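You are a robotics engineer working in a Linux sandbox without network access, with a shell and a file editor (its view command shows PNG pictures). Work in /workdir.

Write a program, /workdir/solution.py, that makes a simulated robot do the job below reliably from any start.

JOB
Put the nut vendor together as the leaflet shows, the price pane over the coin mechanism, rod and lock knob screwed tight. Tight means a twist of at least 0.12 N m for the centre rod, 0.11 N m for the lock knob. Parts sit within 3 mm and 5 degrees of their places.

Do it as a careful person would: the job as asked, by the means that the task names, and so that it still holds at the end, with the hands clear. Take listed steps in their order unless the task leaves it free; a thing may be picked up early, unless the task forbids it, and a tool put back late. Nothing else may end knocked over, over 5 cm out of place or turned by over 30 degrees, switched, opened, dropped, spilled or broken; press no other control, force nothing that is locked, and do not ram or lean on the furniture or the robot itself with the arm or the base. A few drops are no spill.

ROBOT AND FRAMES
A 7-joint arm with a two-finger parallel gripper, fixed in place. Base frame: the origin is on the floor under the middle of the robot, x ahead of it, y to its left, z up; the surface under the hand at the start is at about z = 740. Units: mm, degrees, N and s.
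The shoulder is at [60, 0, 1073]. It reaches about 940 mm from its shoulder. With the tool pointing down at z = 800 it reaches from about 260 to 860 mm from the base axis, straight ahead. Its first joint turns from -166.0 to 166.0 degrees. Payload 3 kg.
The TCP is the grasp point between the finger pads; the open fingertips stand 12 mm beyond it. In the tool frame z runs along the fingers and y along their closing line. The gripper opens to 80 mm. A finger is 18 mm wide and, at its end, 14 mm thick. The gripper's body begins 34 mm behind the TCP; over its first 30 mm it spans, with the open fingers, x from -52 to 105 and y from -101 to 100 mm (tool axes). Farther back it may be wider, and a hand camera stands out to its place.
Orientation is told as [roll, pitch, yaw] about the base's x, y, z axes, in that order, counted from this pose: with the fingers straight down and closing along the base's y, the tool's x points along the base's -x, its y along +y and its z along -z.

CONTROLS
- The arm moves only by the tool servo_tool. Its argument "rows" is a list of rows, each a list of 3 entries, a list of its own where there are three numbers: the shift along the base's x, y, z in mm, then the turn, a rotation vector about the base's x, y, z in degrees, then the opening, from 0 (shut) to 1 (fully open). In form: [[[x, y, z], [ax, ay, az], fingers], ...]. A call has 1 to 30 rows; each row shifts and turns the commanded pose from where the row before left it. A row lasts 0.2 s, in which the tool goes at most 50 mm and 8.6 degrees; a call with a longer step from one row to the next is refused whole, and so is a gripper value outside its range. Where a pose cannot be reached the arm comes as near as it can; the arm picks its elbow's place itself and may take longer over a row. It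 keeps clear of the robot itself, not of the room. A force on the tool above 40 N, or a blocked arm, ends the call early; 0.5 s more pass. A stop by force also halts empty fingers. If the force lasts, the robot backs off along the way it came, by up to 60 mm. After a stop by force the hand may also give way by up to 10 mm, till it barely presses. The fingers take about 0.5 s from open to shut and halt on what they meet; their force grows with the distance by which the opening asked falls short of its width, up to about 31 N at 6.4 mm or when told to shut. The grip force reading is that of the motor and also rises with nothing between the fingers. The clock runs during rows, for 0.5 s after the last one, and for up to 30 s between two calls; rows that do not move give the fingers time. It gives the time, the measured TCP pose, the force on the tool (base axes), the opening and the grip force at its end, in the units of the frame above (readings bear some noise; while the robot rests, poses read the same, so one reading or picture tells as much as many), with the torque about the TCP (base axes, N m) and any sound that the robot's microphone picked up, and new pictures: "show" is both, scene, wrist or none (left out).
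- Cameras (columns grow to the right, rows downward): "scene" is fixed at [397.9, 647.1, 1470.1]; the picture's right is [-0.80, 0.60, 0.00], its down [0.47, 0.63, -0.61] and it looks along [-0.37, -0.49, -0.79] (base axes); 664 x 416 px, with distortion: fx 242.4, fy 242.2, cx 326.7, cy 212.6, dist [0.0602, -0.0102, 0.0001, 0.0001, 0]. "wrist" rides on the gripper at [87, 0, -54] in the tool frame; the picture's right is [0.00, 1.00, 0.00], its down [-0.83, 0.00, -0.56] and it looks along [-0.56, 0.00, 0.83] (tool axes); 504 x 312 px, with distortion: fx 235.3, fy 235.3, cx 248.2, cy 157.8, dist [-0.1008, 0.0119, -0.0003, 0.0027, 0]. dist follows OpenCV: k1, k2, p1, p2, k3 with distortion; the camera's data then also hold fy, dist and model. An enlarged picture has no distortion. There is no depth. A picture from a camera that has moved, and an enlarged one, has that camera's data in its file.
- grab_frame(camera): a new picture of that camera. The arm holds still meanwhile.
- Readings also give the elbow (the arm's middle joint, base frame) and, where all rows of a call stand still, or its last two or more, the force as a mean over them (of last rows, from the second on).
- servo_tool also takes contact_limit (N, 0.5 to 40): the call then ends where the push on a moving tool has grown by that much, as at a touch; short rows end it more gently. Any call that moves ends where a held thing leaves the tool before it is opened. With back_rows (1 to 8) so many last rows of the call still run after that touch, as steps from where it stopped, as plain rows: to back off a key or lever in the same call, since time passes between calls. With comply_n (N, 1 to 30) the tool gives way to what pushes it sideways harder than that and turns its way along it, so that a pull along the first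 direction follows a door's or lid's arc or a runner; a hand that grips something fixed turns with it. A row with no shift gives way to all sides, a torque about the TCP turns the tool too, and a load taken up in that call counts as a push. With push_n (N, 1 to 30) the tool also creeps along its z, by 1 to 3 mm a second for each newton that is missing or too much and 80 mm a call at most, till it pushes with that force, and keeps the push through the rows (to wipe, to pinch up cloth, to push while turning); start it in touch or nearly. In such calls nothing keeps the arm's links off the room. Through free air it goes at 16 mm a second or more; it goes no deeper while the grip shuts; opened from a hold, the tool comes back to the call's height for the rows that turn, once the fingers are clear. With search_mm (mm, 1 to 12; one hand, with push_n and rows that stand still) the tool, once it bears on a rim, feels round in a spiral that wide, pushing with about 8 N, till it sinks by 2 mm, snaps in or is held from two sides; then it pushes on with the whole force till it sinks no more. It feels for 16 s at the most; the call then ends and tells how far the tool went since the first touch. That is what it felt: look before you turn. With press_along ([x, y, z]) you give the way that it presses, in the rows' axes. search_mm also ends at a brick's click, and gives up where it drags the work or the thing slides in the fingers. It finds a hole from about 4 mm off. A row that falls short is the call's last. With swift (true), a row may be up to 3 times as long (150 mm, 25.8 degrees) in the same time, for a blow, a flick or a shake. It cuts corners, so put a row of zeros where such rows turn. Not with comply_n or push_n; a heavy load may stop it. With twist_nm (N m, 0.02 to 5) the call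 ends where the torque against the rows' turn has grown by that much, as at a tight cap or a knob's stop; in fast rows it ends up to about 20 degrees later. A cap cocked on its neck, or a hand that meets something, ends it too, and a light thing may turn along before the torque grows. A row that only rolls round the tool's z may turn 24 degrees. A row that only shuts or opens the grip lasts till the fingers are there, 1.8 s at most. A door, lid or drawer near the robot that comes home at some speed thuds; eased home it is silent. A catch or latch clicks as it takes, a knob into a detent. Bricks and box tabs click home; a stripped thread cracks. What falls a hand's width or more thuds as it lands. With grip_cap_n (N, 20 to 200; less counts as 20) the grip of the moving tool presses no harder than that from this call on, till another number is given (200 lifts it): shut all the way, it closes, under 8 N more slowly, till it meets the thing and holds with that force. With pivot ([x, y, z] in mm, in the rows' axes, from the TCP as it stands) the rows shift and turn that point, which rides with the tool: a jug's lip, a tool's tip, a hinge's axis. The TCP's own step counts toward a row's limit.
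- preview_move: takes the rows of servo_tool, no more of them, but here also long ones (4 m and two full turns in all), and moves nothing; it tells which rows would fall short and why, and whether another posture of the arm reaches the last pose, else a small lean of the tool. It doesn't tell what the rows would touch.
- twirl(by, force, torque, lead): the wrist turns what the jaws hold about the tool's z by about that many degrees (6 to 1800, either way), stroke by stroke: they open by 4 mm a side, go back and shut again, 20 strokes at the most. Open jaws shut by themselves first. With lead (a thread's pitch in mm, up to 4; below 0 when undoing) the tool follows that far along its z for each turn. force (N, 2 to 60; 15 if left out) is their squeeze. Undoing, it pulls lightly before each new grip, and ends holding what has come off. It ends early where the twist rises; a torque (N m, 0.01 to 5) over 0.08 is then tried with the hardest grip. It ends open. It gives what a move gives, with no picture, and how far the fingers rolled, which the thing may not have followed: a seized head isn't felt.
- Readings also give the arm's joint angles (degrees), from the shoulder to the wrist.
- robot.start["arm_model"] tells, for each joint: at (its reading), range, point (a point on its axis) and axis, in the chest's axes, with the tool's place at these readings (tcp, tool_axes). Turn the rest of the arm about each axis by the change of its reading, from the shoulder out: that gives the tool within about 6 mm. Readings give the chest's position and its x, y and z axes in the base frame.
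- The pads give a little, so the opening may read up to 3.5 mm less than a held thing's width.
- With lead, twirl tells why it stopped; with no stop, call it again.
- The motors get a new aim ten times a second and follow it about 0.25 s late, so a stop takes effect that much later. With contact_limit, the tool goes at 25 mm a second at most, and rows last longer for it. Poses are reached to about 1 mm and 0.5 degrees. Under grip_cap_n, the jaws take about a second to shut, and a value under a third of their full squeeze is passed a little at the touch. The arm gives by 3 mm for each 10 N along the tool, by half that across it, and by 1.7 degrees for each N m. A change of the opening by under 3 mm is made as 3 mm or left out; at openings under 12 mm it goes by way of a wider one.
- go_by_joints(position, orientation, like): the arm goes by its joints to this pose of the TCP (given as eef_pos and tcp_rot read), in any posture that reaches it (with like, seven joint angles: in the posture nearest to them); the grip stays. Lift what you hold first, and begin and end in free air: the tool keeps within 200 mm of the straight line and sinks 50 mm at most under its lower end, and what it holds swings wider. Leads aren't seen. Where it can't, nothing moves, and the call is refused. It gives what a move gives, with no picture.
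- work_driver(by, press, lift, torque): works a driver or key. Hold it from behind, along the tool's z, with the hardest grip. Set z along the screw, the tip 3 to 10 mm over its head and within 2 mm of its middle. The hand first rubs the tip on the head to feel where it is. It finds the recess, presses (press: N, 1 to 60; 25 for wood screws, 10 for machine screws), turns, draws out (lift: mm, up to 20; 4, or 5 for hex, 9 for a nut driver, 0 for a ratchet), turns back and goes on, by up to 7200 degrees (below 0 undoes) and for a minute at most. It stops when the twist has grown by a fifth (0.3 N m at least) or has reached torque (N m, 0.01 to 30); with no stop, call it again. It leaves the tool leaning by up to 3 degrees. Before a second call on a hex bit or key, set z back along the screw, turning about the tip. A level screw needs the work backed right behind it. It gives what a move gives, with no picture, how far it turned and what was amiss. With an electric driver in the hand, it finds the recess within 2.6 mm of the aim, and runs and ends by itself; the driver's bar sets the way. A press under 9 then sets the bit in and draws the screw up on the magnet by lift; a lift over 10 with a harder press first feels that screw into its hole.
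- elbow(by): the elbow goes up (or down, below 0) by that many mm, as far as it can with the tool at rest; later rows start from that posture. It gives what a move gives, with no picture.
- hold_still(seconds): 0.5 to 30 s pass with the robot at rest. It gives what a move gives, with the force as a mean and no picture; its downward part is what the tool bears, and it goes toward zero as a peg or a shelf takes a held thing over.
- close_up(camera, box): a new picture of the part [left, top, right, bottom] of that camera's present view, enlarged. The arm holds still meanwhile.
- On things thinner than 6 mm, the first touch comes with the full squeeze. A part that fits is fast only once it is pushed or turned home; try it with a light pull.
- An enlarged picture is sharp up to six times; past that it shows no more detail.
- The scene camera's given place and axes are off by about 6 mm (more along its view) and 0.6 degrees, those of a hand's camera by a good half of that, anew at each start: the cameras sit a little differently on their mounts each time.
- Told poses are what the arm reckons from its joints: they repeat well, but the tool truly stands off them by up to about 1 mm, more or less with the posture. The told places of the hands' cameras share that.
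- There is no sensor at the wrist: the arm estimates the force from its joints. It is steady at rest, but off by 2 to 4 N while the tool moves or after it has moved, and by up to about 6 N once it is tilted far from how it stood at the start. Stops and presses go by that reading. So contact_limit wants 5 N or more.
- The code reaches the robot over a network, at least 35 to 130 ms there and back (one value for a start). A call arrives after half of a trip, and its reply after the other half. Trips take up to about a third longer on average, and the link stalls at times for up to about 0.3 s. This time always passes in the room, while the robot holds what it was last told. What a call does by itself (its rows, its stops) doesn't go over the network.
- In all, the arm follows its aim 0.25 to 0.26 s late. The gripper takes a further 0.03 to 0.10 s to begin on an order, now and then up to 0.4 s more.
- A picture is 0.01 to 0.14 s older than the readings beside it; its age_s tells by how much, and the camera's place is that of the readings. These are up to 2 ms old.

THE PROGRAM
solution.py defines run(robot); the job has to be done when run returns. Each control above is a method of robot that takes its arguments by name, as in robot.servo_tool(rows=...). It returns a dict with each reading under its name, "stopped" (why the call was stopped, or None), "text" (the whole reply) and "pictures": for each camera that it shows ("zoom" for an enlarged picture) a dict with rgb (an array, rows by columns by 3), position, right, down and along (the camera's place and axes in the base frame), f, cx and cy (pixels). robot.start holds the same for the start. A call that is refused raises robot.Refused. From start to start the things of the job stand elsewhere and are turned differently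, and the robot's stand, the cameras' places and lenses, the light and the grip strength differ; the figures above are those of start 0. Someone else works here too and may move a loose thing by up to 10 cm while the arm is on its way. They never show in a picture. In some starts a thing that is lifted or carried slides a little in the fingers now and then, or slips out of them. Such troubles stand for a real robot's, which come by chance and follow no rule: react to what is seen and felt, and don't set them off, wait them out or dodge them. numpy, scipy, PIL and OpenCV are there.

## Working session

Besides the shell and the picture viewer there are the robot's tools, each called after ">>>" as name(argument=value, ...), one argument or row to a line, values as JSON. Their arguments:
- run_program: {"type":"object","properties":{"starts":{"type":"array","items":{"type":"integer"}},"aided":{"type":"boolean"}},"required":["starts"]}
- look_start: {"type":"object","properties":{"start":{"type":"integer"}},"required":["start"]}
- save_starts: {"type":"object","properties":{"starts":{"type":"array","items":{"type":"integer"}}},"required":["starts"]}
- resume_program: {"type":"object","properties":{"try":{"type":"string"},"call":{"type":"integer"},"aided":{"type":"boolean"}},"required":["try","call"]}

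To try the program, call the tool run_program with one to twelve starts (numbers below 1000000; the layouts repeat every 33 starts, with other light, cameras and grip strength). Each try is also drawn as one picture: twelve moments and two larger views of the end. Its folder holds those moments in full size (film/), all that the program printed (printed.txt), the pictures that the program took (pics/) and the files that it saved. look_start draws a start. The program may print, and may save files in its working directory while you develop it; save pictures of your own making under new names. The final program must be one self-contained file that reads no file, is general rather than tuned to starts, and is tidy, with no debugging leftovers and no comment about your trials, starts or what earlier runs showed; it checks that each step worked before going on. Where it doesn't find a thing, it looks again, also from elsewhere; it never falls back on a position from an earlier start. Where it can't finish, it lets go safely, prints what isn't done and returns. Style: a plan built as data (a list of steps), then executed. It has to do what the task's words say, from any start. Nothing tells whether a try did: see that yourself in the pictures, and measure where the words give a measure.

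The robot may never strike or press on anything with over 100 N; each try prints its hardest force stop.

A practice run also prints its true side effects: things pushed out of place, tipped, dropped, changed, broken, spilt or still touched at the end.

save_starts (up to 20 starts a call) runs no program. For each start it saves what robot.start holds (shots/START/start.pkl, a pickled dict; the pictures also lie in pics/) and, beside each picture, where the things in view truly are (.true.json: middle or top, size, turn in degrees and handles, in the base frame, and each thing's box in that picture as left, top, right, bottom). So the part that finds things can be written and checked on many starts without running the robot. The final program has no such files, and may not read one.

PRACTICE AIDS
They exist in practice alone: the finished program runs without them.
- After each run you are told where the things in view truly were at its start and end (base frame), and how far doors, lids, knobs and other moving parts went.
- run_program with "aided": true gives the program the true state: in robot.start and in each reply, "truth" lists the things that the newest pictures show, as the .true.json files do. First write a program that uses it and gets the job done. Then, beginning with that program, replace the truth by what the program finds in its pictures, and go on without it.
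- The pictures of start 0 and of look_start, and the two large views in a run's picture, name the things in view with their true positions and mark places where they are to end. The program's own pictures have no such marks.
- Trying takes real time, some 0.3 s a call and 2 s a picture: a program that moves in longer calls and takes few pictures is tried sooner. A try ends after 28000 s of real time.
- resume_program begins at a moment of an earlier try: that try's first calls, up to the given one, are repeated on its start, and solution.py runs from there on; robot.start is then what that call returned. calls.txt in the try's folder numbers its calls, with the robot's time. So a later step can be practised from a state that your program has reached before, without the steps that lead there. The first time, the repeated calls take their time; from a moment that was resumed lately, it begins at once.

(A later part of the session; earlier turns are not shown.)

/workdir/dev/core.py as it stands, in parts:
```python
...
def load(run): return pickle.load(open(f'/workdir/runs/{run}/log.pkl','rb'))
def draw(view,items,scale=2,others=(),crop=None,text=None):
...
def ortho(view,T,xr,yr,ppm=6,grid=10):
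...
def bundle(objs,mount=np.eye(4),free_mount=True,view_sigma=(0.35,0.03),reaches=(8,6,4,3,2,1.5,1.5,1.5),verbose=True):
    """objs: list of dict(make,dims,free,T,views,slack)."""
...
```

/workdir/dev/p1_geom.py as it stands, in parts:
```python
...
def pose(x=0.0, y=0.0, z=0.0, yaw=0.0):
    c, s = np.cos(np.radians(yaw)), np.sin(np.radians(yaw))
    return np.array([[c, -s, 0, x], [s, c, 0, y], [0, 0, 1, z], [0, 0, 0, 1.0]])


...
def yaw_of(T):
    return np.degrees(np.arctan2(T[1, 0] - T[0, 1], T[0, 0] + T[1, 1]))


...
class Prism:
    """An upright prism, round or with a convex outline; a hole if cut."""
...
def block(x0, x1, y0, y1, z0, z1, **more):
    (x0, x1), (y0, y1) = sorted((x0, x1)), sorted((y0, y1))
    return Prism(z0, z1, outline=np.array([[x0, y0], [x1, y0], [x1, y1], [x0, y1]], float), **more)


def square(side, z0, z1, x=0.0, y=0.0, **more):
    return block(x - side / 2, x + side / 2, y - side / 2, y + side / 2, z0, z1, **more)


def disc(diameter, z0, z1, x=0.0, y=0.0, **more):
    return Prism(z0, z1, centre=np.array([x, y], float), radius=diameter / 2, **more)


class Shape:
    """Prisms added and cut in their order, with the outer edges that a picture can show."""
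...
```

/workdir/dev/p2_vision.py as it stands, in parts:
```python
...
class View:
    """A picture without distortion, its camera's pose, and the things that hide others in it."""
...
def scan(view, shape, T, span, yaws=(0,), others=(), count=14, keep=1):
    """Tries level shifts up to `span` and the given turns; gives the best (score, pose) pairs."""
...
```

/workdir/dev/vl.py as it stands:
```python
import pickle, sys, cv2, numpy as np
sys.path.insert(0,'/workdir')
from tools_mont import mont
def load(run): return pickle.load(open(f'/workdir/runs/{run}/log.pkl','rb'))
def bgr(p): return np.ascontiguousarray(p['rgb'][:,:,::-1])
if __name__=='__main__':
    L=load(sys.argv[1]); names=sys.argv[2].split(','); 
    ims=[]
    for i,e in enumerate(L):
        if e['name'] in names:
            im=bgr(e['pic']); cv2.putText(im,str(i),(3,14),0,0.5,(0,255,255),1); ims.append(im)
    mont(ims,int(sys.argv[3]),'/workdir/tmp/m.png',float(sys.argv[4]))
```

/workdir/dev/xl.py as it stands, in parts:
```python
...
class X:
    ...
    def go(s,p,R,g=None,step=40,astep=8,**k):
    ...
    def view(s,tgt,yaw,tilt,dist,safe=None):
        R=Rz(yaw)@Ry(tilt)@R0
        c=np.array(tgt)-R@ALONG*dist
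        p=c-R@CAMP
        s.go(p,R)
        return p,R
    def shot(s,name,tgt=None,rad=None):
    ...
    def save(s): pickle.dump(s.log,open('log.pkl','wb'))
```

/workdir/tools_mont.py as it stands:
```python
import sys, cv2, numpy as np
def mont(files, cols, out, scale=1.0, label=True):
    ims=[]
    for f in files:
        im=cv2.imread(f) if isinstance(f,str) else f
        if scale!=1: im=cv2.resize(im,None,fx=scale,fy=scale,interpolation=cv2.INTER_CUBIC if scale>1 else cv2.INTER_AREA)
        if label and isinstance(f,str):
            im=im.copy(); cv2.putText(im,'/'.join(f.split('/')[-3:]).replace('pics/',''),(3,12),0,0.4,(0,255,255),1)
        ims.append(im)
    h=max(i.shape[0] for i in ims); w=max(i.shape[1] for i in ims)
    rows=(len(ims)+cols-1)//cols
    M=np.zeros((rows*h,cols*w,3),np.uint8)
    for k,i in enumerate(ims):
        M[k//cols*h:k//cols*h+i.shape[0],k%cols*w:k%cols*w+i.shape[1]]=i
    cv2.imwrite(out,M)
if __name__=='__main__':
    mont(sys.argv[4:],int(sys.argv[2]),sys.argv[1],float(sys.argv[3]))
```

View /workdir/tmp/m.png

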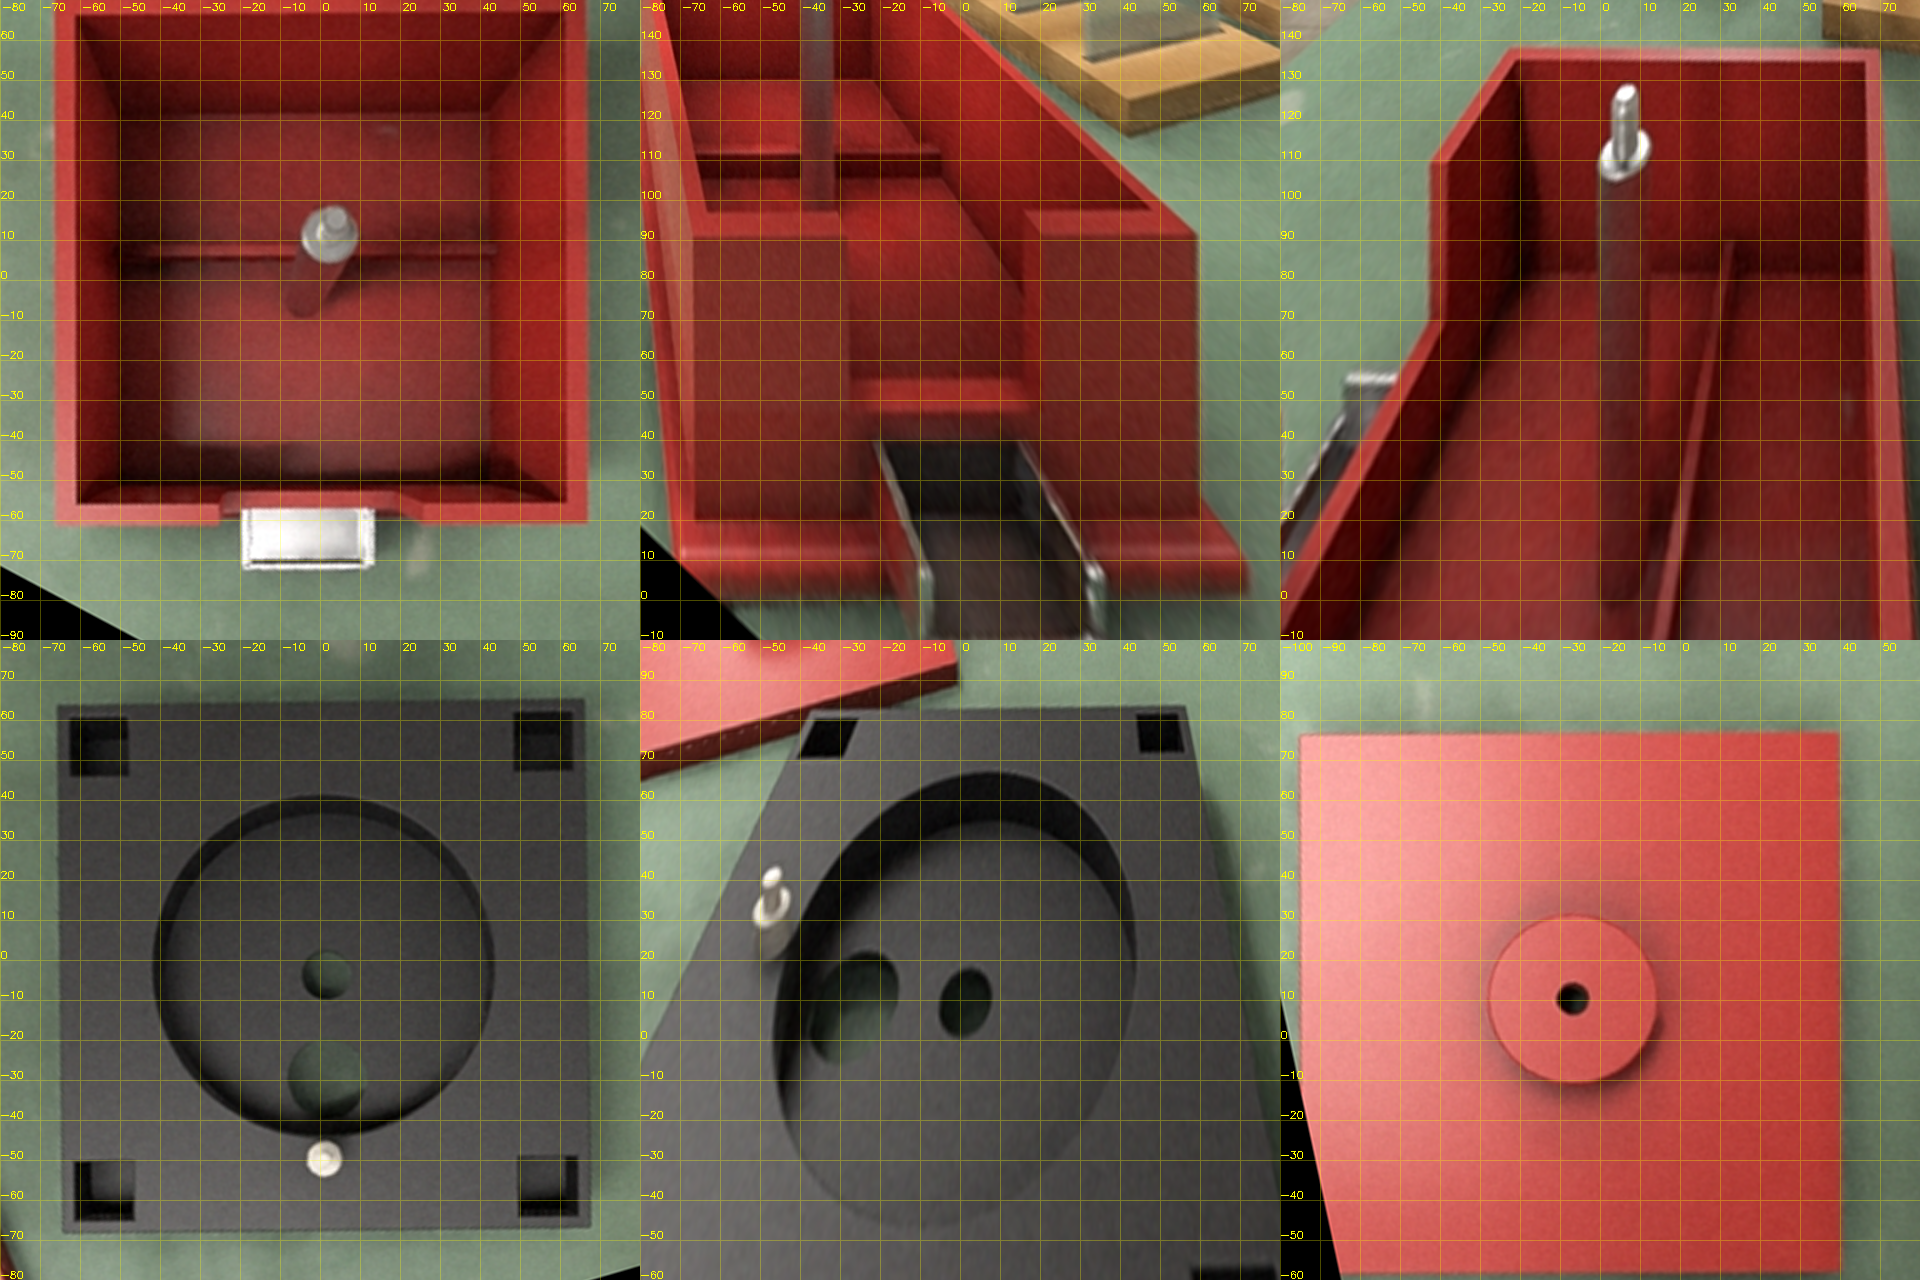

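```bash
cd /workdir; cat > dev/mk.py <<'E'
from core import *
def body(w=130,h=80,wi=120,nw=48,nz=40,cd=12,cz=110,sd=6,sz=128,fl=6,ry0=12,ry1=15,rz=14,pw=142,pz=8):
    return Shape([square(pw,0,pz,edges='b'),square(w,pz,h),square(wi,fl,h,cut=True,edges='t'),block(-nw/2,nw/2,-w/2,-wi/2,nz,h,cut=True),
      block(-wi/2,wi/2,ry0,ry1,fl,rz,edges='t'),disc(cd,fl,cz),disc(sd,cz,sz,edges='s')],gap=2)
def deck(w=130,h=25,b=5,wd=84,wz=12,s=55.5,sw=15,cd=13,dy=-27,dd=20,py=-48.5,pd=8,pz=35,td=4,tz=43):
    return Shape([square(w,b,h),disc(wd,wz,h,cut=True),*[square(sw,10,h,x*s,y*s,cut=True,edges='t') for x in(-1,1) for y in (-1,1)],disc(cd,0,wz,cut=True,edges='t'),disc(dd,0,wz,0,dy,cut=True,edges='t'),
       disc(pd,h,pz,0,py),disc(td,pz,tz,0,py)],gap=2)
def lid(w=134,h=8,b=0,bd=40,bz=20,hd=7.5):
    return Shape([square(w,b,h),disc(bd,h,bz),disc(hd,0,bz,cut=True,edges='t')])
def wheel(d=82,h=13,hd=22,hz=24,cd=13,r=27,pd=22):
    return Shape([disc(d,0,h),disc(hd,h,hz),disc(cd,0,hz,cut=True,edges='t'),*[disc(pd,0,h,r*np.cos(a),r*np.sin(a),cut=True,edges='t') for a in np.radians([90,210,330])]],gap=1.5)
def sleeve(d=26,h=21,z=13,bd=21,cd=20):
    return Shape([disc(bd,0,z),disc(d,z,h),disc(cd,z,h,cut=True,edges='t')],gap=1)
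def cover(t=3,rd=24,hd=7,R=44,half=55,tw=13,ty=-55,py=-48.5,pd=5.4,fw=3,f0=-15,f1=-37,fz=20):
    a=np.radians(-90+np.linspace(-half,half,13))
    return Shape([disc(rd,0,t),Prism(0,t,outline=np.vstack([[0,0],R*np.c_[np.cos(a),np.sin(a)]]),edges='t'),block(-tw/2,tw/2,ty,-40,0,t),block(-fw/2,fw/2,f0,f1,t,fz),disc(hd,0,t,cut=True,edges='t'),disc(pd,0,t,0,py,cut=True,edges='t')],gap=1)
def drawer(l=116,w=41,h=50,t=2,fw=4,fl=37,fz=70):
    return Shape([block(-l/2,l/2,-w/2,w/2,0,h,edges='t'),block(-l/2+t,l/2-t,-w/2+t,w/2-t,2,h,cut=True,edges='t'),block(-fw/2,fw/2,-fl/2,fl/2,h-20,fz)],gap=2)
E
cat > tmp/a.py <<'E'
import sys; sys.path.insert(0,'/workdir/dev')
from mk import *
import inspect
L=load('006_start7'); V=[View(e['pic']) for e in L]
def obj(make,T,name,fixed=(),slack=(9,9,.3,.02,.02,9)):
    d={k:float(p.default) for k,p in inspect.signature(make).parameters.items()}
    return dict(make=make,dims=d,free=[k for k in d if k not in fixed],T=T,views=[v for v,e in zip(V,L) if e['name']==name],slack=slack)
O=[obj(body,pose(459,-241,740,-90),'base',['fl','pz','sz']),obj(deck,pose(570,-49,740,-111),'deck',['w']),obj(lid,pose(517,126,740,0),'lid')]
for o in O:
    for v in o['views']:
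        s,T=scan(v,o['make'](),o['T'],10,(-2,0,2))[0]; print(round(s,2),T[:3,3].round(1),yaw_of(T).round(1))
        v.corr=np.r_[o['T'][:3,3]-T[:3,3],0,0,0]
m=bundle(O,reaches=(4,4,4,4,3,3,2,2,1.5,1.5))
pickle.dump((m,[(o['dims'],o['T']) for o in O]),open('tmp/b1.pkl','wb'))
print(np.array([v.corr for o in O for v in o['views']]).round(2))
mont([draw(o['views'][k],[(o['make'](**o['dims']),o['T'])],crop=10) for o in O for k in (1,3)],3,'tmp/m.png')
E
time python3 tmp/a.py
```

```text
0.52 [ 461.9 -243.1  740. ] -90.0
0.43 [ 462.6 -241.   740. ] -90.0
0.44 [ 460.4 -239.6  740. ] -90.0
0.45 [ 460.4 -240.3  740. ] -90.0
0.55 [ 461.9 -239.6  740. ] -90.0
0.39 [568.6 -49.  740. ] -111.0
0.44 [569.3 -49.7 740. ] -111.0
0.37 [569.3 -47.6 740. ] -111.0
0.36 [570.  -49.7 740. ] -111.0
0.41 [571.4 -47.6 740. ] -111.0
0.6 [517.7 124.6 740. ] 0.0
0.56 [518.4 124.6 740. ] 0.0
0.54 [518.4 127.4 740. ] 0.0
0.63 [520.6 124.6 740. ] 0.0
0.58 [520.6 127.4 740. ] 0.0
share 0.84 rms 0.27 mount [-0.21  0.9   4.5 ] [0.039 0.253 0.306] [0.31 0.22 0.35 0.02 0.07 0.09]
body [ 461.11 -240.55  739.81] -90.14 lean 0.04 w=127.67(0.18) h=81.12(0.29) wi=117.06(0.17) nw=49.89(0.19) nz=42.99(0.31) cd=10.61(0.10) cz=112.69(0.35) sd=7.70(0.20) ry0=9.74(0.08) ry1=16.47(0.09) rz=16.51(0.31) pw=139.98(0.27)
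deck [569.91 -48.57 739.96] -110.6 lean 0.0 h=26.01(0.45) b=5.93(0.46) wd=84.10(0.06) wz=10.14(0.46) s=54.59(0.03) sw=14.47(0.05) cd=12.58(0.13) dy=-26.89(0.10) dd=20.59(0.13) py=-46.98(0.06) pd=8.09(0.10) pz=34.39(0.46) td=3.82(0.11) tz=41.63(0.46)
lid [519.59 125.92 740.  ] -0.08 lean 0.01 w=133.23(0.20) h=8.63(0.47) b=-1.34(0.48) bd=39.23(0.10) bz=20.61(0.47) hd=7.24(0.14)
[[-1.42  1.82  0.78  0.07  0.05 -0.01]
 [-0.22 -0.91 -0.48  0.01  0.02 -0.02]
 [-0.31 -0.51 -0.07  0.01 -0.    0.01]
 [ 1.75 -0.38 -0.21 -0.   -0.06 -0.04]
 [ 0.2  -0.02  0.25  0.02  0.03  0.01]
 [ 0.73 -0.21  0.59 -0.01 -0.03  0.01]
 [-0.33  0.42  0.1  -0.   -0.    0.03]
 [ 0.15 -0.1  -0.15  0.01 -0.01 -0.03]
 [-0.26  0.22 -0.32 -0.01  0.01 -0.02]
 [-0.29 -0.33 -0.17  0.01  0.03  0.04]
 [ 0.75  0.38 -0.06  0.01 -0.02 -0.01]
 [-0.4   0.33 -0.12  0.01  0.01 -0.  ]
 [-0.31 -0.17 -0.09  0.01  0.01 -0.03]
 [ 0.07  0.01  0.19 -0.   -0.01  0.03]
 [-0.11 -0.55  0.08 -0.01  0.01  0.02]]
real	0m5.537s
user	0m6.717s
sys	0m0.372s
```

View /workdir/tmp/m.png

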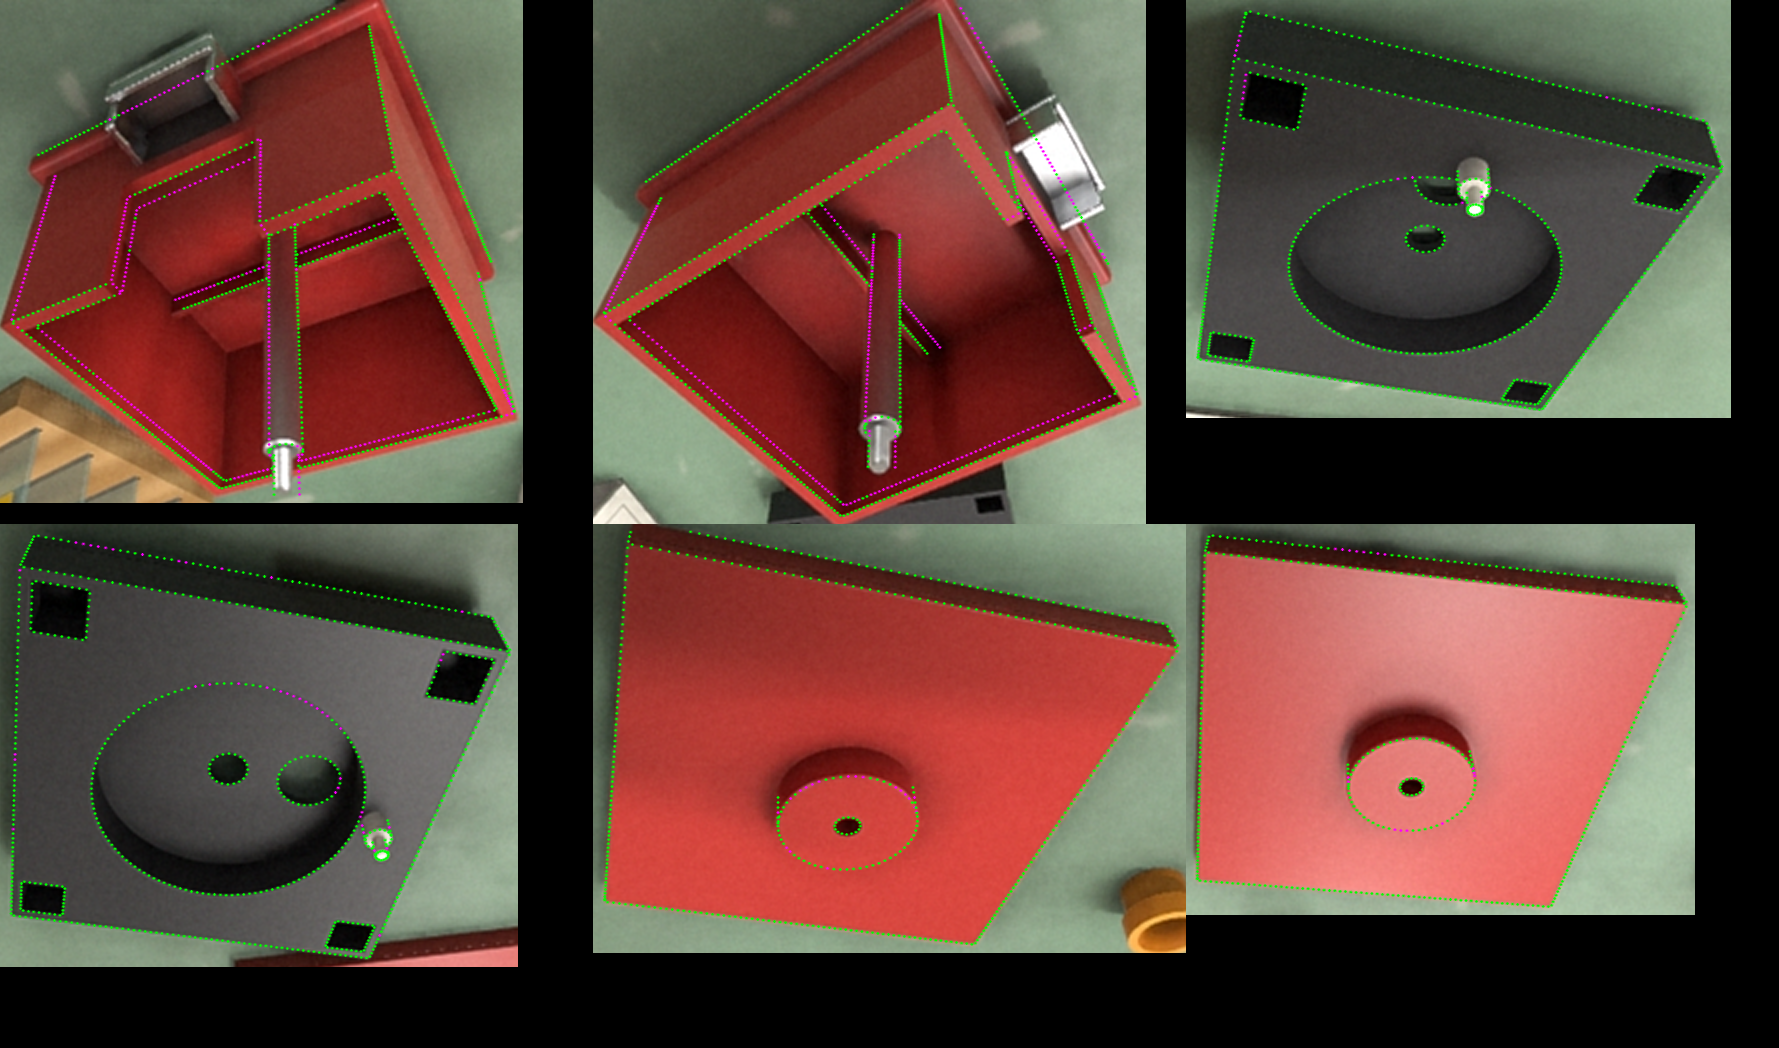

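```bash
cd /workdir; cat >> dev/mk.py <<'E'
import inspect
def mkobj(make,T,views,fixed=(),slack=(9,9,.3,.02,.02,9),**d0):
    d={k:float(p.default) for k,p in inspect.signature(make).parameters.items()}; d.update(d0)
    return dict(make=make,dims=d,free=[k for k in d if k not in fixed],T=T,views=views,slack=slack)
E
cat > tmp/a.py <<'E'
import sys; sys.path.insert(0,'/workdir/dev')
from mk import *
L=load('006_start7'); 
m,prev=pickle.load(open('tmp/b1.pkl','rb'))
V=[View(e['pic'],m) for e in L]
vs=lambda name:[v for v,e in zip(V,L) if e['name']==name]
best=[]
for h in (80,82,84,86):
    s=[scan(v,body(h=h,nz=h-40,cz=113),pose(461,-241,740,-90),5)[0][0] for v in vs('base')]; print(h,np.round(s,2)); best.append((np.mean(s),h))
h=max(best)[1]
O=[mkobj(body,pose(461,-241,740,-90),vs('base'),['fl','pz','sz'],h=h,nz=h-39,cz=113,ry0=15,ry1=18),mkobj(deck,prev[1][1],vs('deck'),['w'],**prev[1][0]),mkobj(lid,prev[2][1],vs('lid'),**prev[2][0]),
 mkobj(wheel,pose(342,-77,740,114),vs('wheel'),['d']),mkobj(sleeve,pose(382,58,740),vs('sleeve')),mkobj(cover,pose(305,-264,740,-163),vs('cover')),mkobj(drawer,pose(395,-514,740,33),vs('drawer'))]
for o in O[:1]+O[3:]:
    n=o['make'].__name__
    yaws=range(0,120,3) if n=='wheel' else range(0,360,3) if n=='cover' else (0,)
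    s,T=scan(o['views'][0],o['make'](**o['dims']),o['T'],30 if n=='cover' else 5,yaws)[0]; 
    s,T=scan(o['views'][0],o['make'](**o['dims']),T,3,(-2,-1,0,1,2))[0]; print(n,round(s,2),T[:3,3].round(1),yaw_of(T).round(1)); o['T']=T
m=bundle(O,m,reaches=(8,8,6,6,4,4,4,4,3,3,2,2,1.5,1.5))
pickle.dump((m,[(o['dims'],o['T']) for o in O]),open('tmp/b2.pkl','wb'))
print(np.array([v.corr for o in O for v in o['views']]).std(0).round(2))
mont([draw(o['views'][k],[(o['make'](**o['dims']),o['T'])],crop=10,scale=1.6) for o in O[:1]+O[3:] for k in (1,3)],4,'tmp/m.png')
E
time python3 tmp/a.py
```

```text
80 [0.45 0.45 0.5  0.49 0.55]
82 [0.59 0.49 0.57 0.56 0.62]
84 [0.67 0.58 0.62 0.63 0.67]
86 [0.67 0.56 0.59 0.59 0.66]
body 0.69 [ 459.2 -239.6  740. ] -90.0
wheel 0.76 [340.9 -76.3 740. ] 114.0
sleeve 0.39 [380.7  57.5 740. ] 0.0
cover 0.35 [ 309.1 -283.3  740. ] -164.0
drawer 0.62 [ 395. -514.  740.] 33.0
share 0.91 rms 0.26 mount [-0.37  1.55  3.6 ] [0.098 0.321 0.192] [0.18 0.12 0.21 0.02 0.04 0.06]
body [ 460.12 -239.84  740.55] -90.03 lean 0.03 w=130.70(0.15) h=84.00(0.29) wi=120.34(0.14) nw=50.47(0.12) nz=38.68(0.32) cd=11.99(0.06) cz=111.92(0.31) sd=6.09(0.14) ry0=13.36(0.08) ry1=17.41(0.08) rz=16.13(0.34) pw=141.39(0.25)
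deck [569.91 -48.54 740.04] -110.46 lean 0.01 h=26.78(0.37) b=6.67(0.38) wd=84.11(0.06) wz=10.90(0.38) s=54.59(0.03) sw=14.47(0.05) cd=12.58(0.13) dy=-26.89(0.10) dd=20.60(0.13) py=-46.98(0.06) pd=8.10(0.10) pz=35.18(0.39) td=3.81(0.11) tz=42.42(0.38)
lid [519.53 125.92 740.04] 0.05 lean 0.01 w=133.41(0.17) h=9.21(0.41) b=-0.78(0.42) bd=39.27(0.10) bz=21.23(0.41) hd=7.25(0.14)
wheel [341.55 -76.56 739.59] 114.32 lean 0.01 h=13.60(0.06) hd=22.25(0.05) hz=23.48(0.08) cd=12.98(0.05) r=26.38(0.02) pd=22.91(0.02)
sleeve [381.95  57.97 740.32] -0.0 lean 0.0 d=27.16(0.05) h=20.21(0.05) z=12.10(0.06) bd=22.16(0.05) cd=20.97(0.04)
cover [ 310.27 -282.79  739.91] -163.41 lean 0.01 t=2.71(0.06) rd=25.85(0.05) hd=7.09(0.05) R=44.33(0.08) half=54.21(0.05) tw=13.88(0.05) ty=-55.20(0.10) py=-49.76(0.11) pd=4.99(0.15) fw=3.38(0.04) f0=-17.41(0.05) f1=-38.85(0.07) fz=19.78(0.07)
drawer [ 395.25 -513.85  739.98] 32.74 lean 0.01 l=115.90(0.18) w=40.49(0.07) h=49.54(0.41) t=2.28(0.03) fw=3.92(0.05) fl=35.00(0.11) fz=69.63(0.41)
[0.26 0.33 0.27 0.01 0.01 0.02]
real	0m14.881s
user	0m18.471s
sys	0m0.735s
```

View /workdir/tmp/m.png

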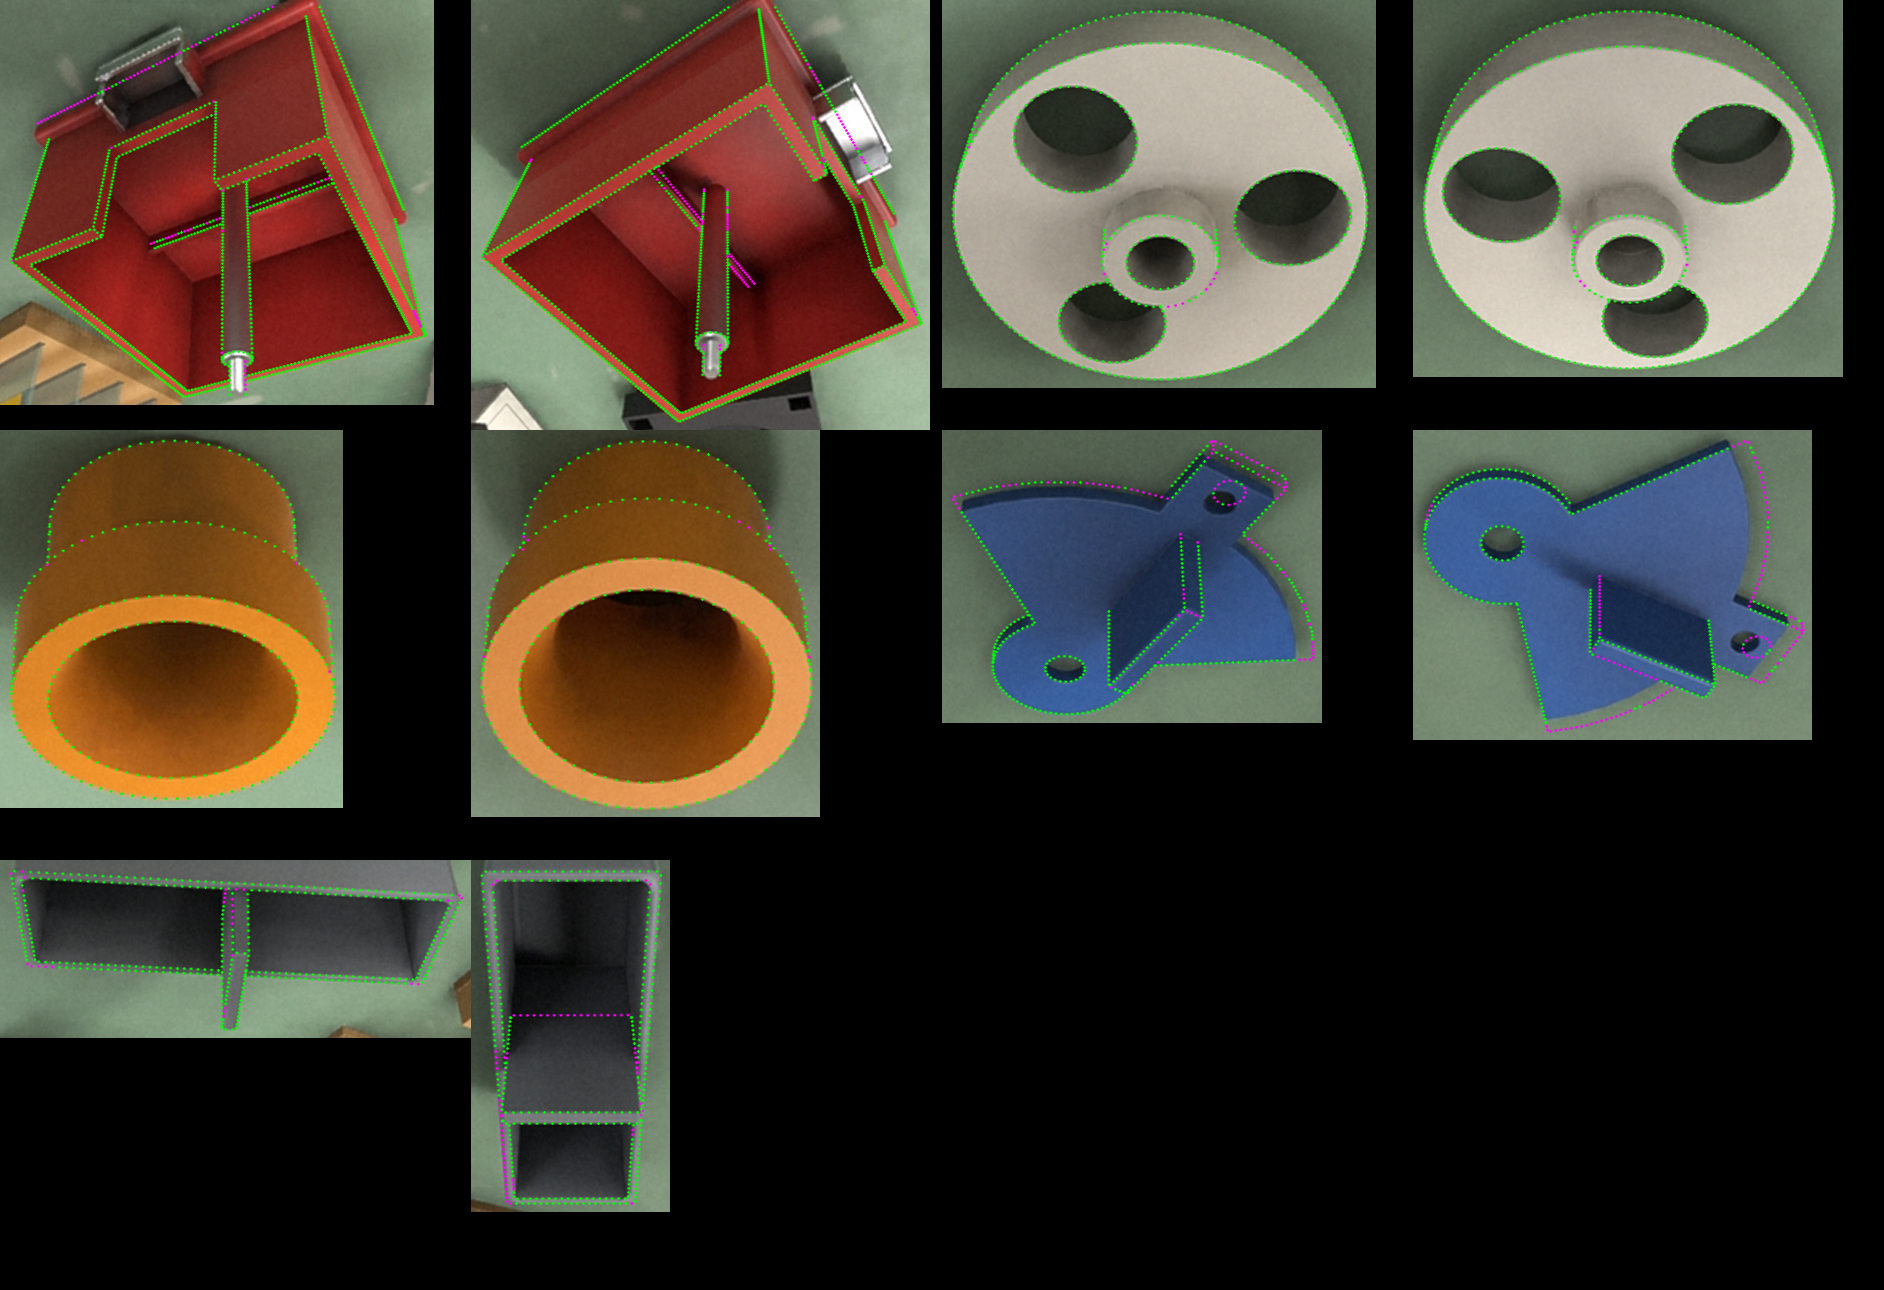

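```bash
cd /workdir
python3 - <<'E'
import json,pickle,numpy as np
for s in range(20):
    d=json.load(open(f'shots/{s}/pics/000_scene.true.json'))
    o=[];near=999
    for t in d['things']:
        x,y=t['centre'][0]-60,t['centre'][1]; r=np.hypot(x,y); az=np.degrees(np.arctan2(y,x)); near=min(near,r)
        if r>770: o.append(f"{t['name'].split()[-1][:4]}(r{r:.0f},rel{(t['yaw']-az+90)%180-90:.0f})")
    az=[np.degrees(np.arctan2(t['centre'][1],t['centre'][0]-60)) for t in d['things']]
    print(s,'near',round(near),'az',round(min(az)),round(max(az)),' '.join(o))
E
```

```text
0 near 356 az -6 75 pane(r795,rel-48)
1 near 466 az 8 80 mech(r805,rel-31) post(r782,rel-69) post(r813,rel-74) post(r830,rel-71)
2 near 402 az -4 81 draw(r872,rel-88) post(r781,rel-24) post(r803,rel-27)
3 near 443 az 7 89 post(r827,rel-85) post(r833,rel-81) post(r877,rel-85) post(r883,rel-82) pane(r771,rel-58)
4 near 342 az -12 80 mech(r838,rel-49) post(r816,rel-18) post(r781,rel-23) post(r833,rel-21)
5 near 274 az -45 69 
6 near 333 az -60 56 
7 near 292 az -63 28 mech(r785,rel63) post(r802,rel-34) post(r849,rel-32) post(r832,rel-37) post(r877,rel-35)
8 near 367 az -14 57 
9 near 441 az 3 99 cove(r833,rel47) post(r776,rel-88) post(r781,rel-83)
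10 near 410 az 1 63 post(r781,rel-56) post(r794,rel-61) post(r823,rel-58) pane(r859,rel-89) pane(r823,rel-89) pane(r787,rel-89)
11 near 422 az 14 104 deck(r775,rel-70)
12 near 248 az -94 3 mech(r827,rel-71)
13 near 352 az -19 74 post(r784,rel-67) post(r807,rel-63)
14 near 366 az -7 86 
15 near 290 az -61 24 mech(r878,rel62) post(r791,rel-38)
16 near 277 az -14 93 
17 near 305 az -15 89 mech(r865,rel-73)
18 near 424 az -1 80 post(r775,rel-57) post(r791,rel-62) post(r818,rel-59)
19 near 361 az -3 86 mech(r789,rel-2)
```

```bash
cd /workdir; cat > solution.py <<'E'
import sys; sys.path.insert(0,'/workdir/dev')
from xl import *
T=[('deck',(498,288,760),95,260,[(0,20),(-85,0),(85,0)]),('panes',(540,-65,790),105,280,[(0,25),(-85,0),(85,0)]),
('pane',(486,-61,800),75,220,[(0,-5),(-60,0),(60,0)]),('posts',(510,-255,790),95,280,[(0,25),(-85,0),(85,0)]),
('post',(505,-225,850),18,160,[(0,15),(-70,0),(70,0)]),('rod',(455,-250,840),28,170,[(0,-15),(-70,0),(70,0)]),
('mech',(348,-289,762),40,170,[(0,30),(-20,0),(-100,-10),(0,0),(70,-10),(160,-10),(70,0)])]
def run(robot):
    x=X(robot); t=time.time()
    for name,tg,rad,dist,V in T:
        az=np.degrees(np.arctan2(tg[1],tg[0]))
        for i,(dy,tilt) in enumerate(V):
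            if name=='mech': dist=230
            if i and abs(dy-V[i-1][0])>100: x.view(tg,az+(dy+V[i-1][0])/2,0,dist+20)
            p,R=x.view(tg,az+dy,tilt,dist)
            x.shot(name,tg,rad)
        x.go(x.p*[1,1,0]+[0,0,1000],x.R)
        x.save()
E
```

```text
(no output)
```

>>> run_program(
  starts=[5],
  aided=true,
)

```text
start 5: the program ran to its end; ended at 89 s after 63 calls; force stops 0; side effects: none; picture: runs/008_start5/film.png
truly, at the start (base frame, mm): coin drawer middle [738.0, -199.0, 775.0], turned 87.0 degrees; coin mechanism middle [348.0, -289.0, 762.0], turned 126.0 degrees; hopper deck middle [498.0, 288.0, 761.0], turned -155.0 degrees; portion wheel middle [328.0, -58.0, 752.0], turned 31.0 degrees; portion sleeve middle [445.0, 487.0, 750.0], turned -147.0 degrees; portion sleeve middle [435.0, 579.0, 750.0], turned 82.0 degrees; portion sleeve middle [296.0, 627.0, 750.0], turned -165.0 degrees; chute cover middle [348.0, 412.0, 750.0], turned 25.0 degrees; corner post middle [505.0, -225.0, 800.0], turned -93.0 degrees; corner post middle [502.0, -281.0, 800.0], turned -93.0 degrees; corner post middle [555.0, -228.0, 800.0], turned -93.0 degrees; corner post middle [552.0, -284.0, 800.0], turned -93.0 degrees; clear pane middle [593.0, -70.0, 791.0], turned -95.0 degrees; clear pane middle [557.0, -67.0, 791.0], turned -95.0 degrees; clear pane middle [521.0, -64.0, 791.0], turned -95.0 degrees; price pane middle [486.0, -61.0, 791.0], turned -95.0 degrees
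truly, at the end (base frame, mm): coin drawer middle [738.0, -199.0, 775.0], turned 87.0 degrees; coin mechanism middle [348.0, -289.0, 762.0], turned 126.0 degrees; hopper deck middle [498.0, 288.0, 761.0], turned -155.0 degrees; portion wheel middle [328.0, -58.0, 752.0], turned 31.0 degrees; portion sleeve middle [445.0, 487.0, 750.0], turned -147.0 degrees; portion sleeve middle [435.0, 579.0, 750.0], turned 82.0 degrees; portion sleeve middle [296.0, 627.0, 750.0], turned -165.0 degrees; chute cover middle [348.0, 412.0, 750.0], turned 25.0 degrees; corner post middle [505.0, -225.0, 800.0], turned -93.0 degrees; corner post middle [502.0, -281.0, 800.0], turned -93.0 degrees; corner post middle [555.0, -228.0, 800.0], turned -93.0 degrees; corner post middle [552.0, -284.0, 800.0], turned -93.0 degrees; clear pane middle [593.0, -70.0, 791.0], turned -95.0 degrees; clear pane middle [557.0, -67.0, 791.0], turned -95.0 degrees; clear pane middle [521.0, -64.0, 791.0], turned -95.0 degrees; price pane middle [486.0, -61.0, 791.0], turned -95.0 degrees
```

```bash
cd /workdir; cat > tmp/a.py <<'E'
import sys; sys.path.insert(0,'/workdir/dev')
from mk import *
L=load('008_start5'); 
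m,prev=pickle.load(open('tmp/b2.pkl','rb'))
V=[View(e['pic']) for e in L]
vs=lambda name:[v for v,e in zip(V,L) if e['name']==name]
o=mkobj(deck,pose(498,288,740,-155),vs('deck'),list(prev[1][0]),**prev[1][0])
for v in o['views']:
    s,T=scan(v,deck(**o['dims']),o['T'],10,(-1,0,1))[0]; v.corr=np.r_[o['T'][:3,3]-T[:3,3],0,0,0]
m=bundle([o],reaches=(6,6,4,4,3,2,2,1.5)); pickle.dump(m,open('tmp/m5.pkl','wb'))
V=[View(e['pic'],m) for e in L]
M=pose(348,-289,740,126); P=pose(528.5,-254.5,740,-93); G=pose(539.5,-65.5,740,-95)
ims=[ortho(vs('mech')[0],M@pose(z=44),(-35,35),(-30,30),7,5),ortho(vs('mech')[4],M@pose(y=-5)@XZ,(-35,35),(-5,55),7,5),ortho(vs('mech')[2],M@pose(y=6)@XZ,(-35,35),(-5,55),7,5),ortho(vs('mech')[5],M@pose(x=30)@YZ,(-35,35),(-5,55),7,5),
ortho(vs('posts')[0],P@pose(z=15),(-75,75),(-110,60),3,10),ortho(vs('panes')[0],G@pose(z=15),(-75,75),(-85,85),3,10),ortho(vs('post')[0],pose(505,-225,855,-93),(-12,12),(-12,12),20,2),
ortho(vs('pane')[0],pose(486,-61,740,-95)@XZ,(-60,60),(0,110),4,10)]
mont(ims,4,'tmp/m.png')
E
python3 tmp/a.py;  cp tmp/m.png tmp/m1.png; python3 dev/vl.py 008_start5 rod,post 3 0.9
```

```text
share 0.95 rms 0.26 mount [-0.2   2.22 -3.9 ] [-0.158 -0.022  0.168] [0.79 0.35 0.33 0.05 0.17 0.28]
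deck [497.57 287.03 740.08] -155.41 lean 0.02 
```

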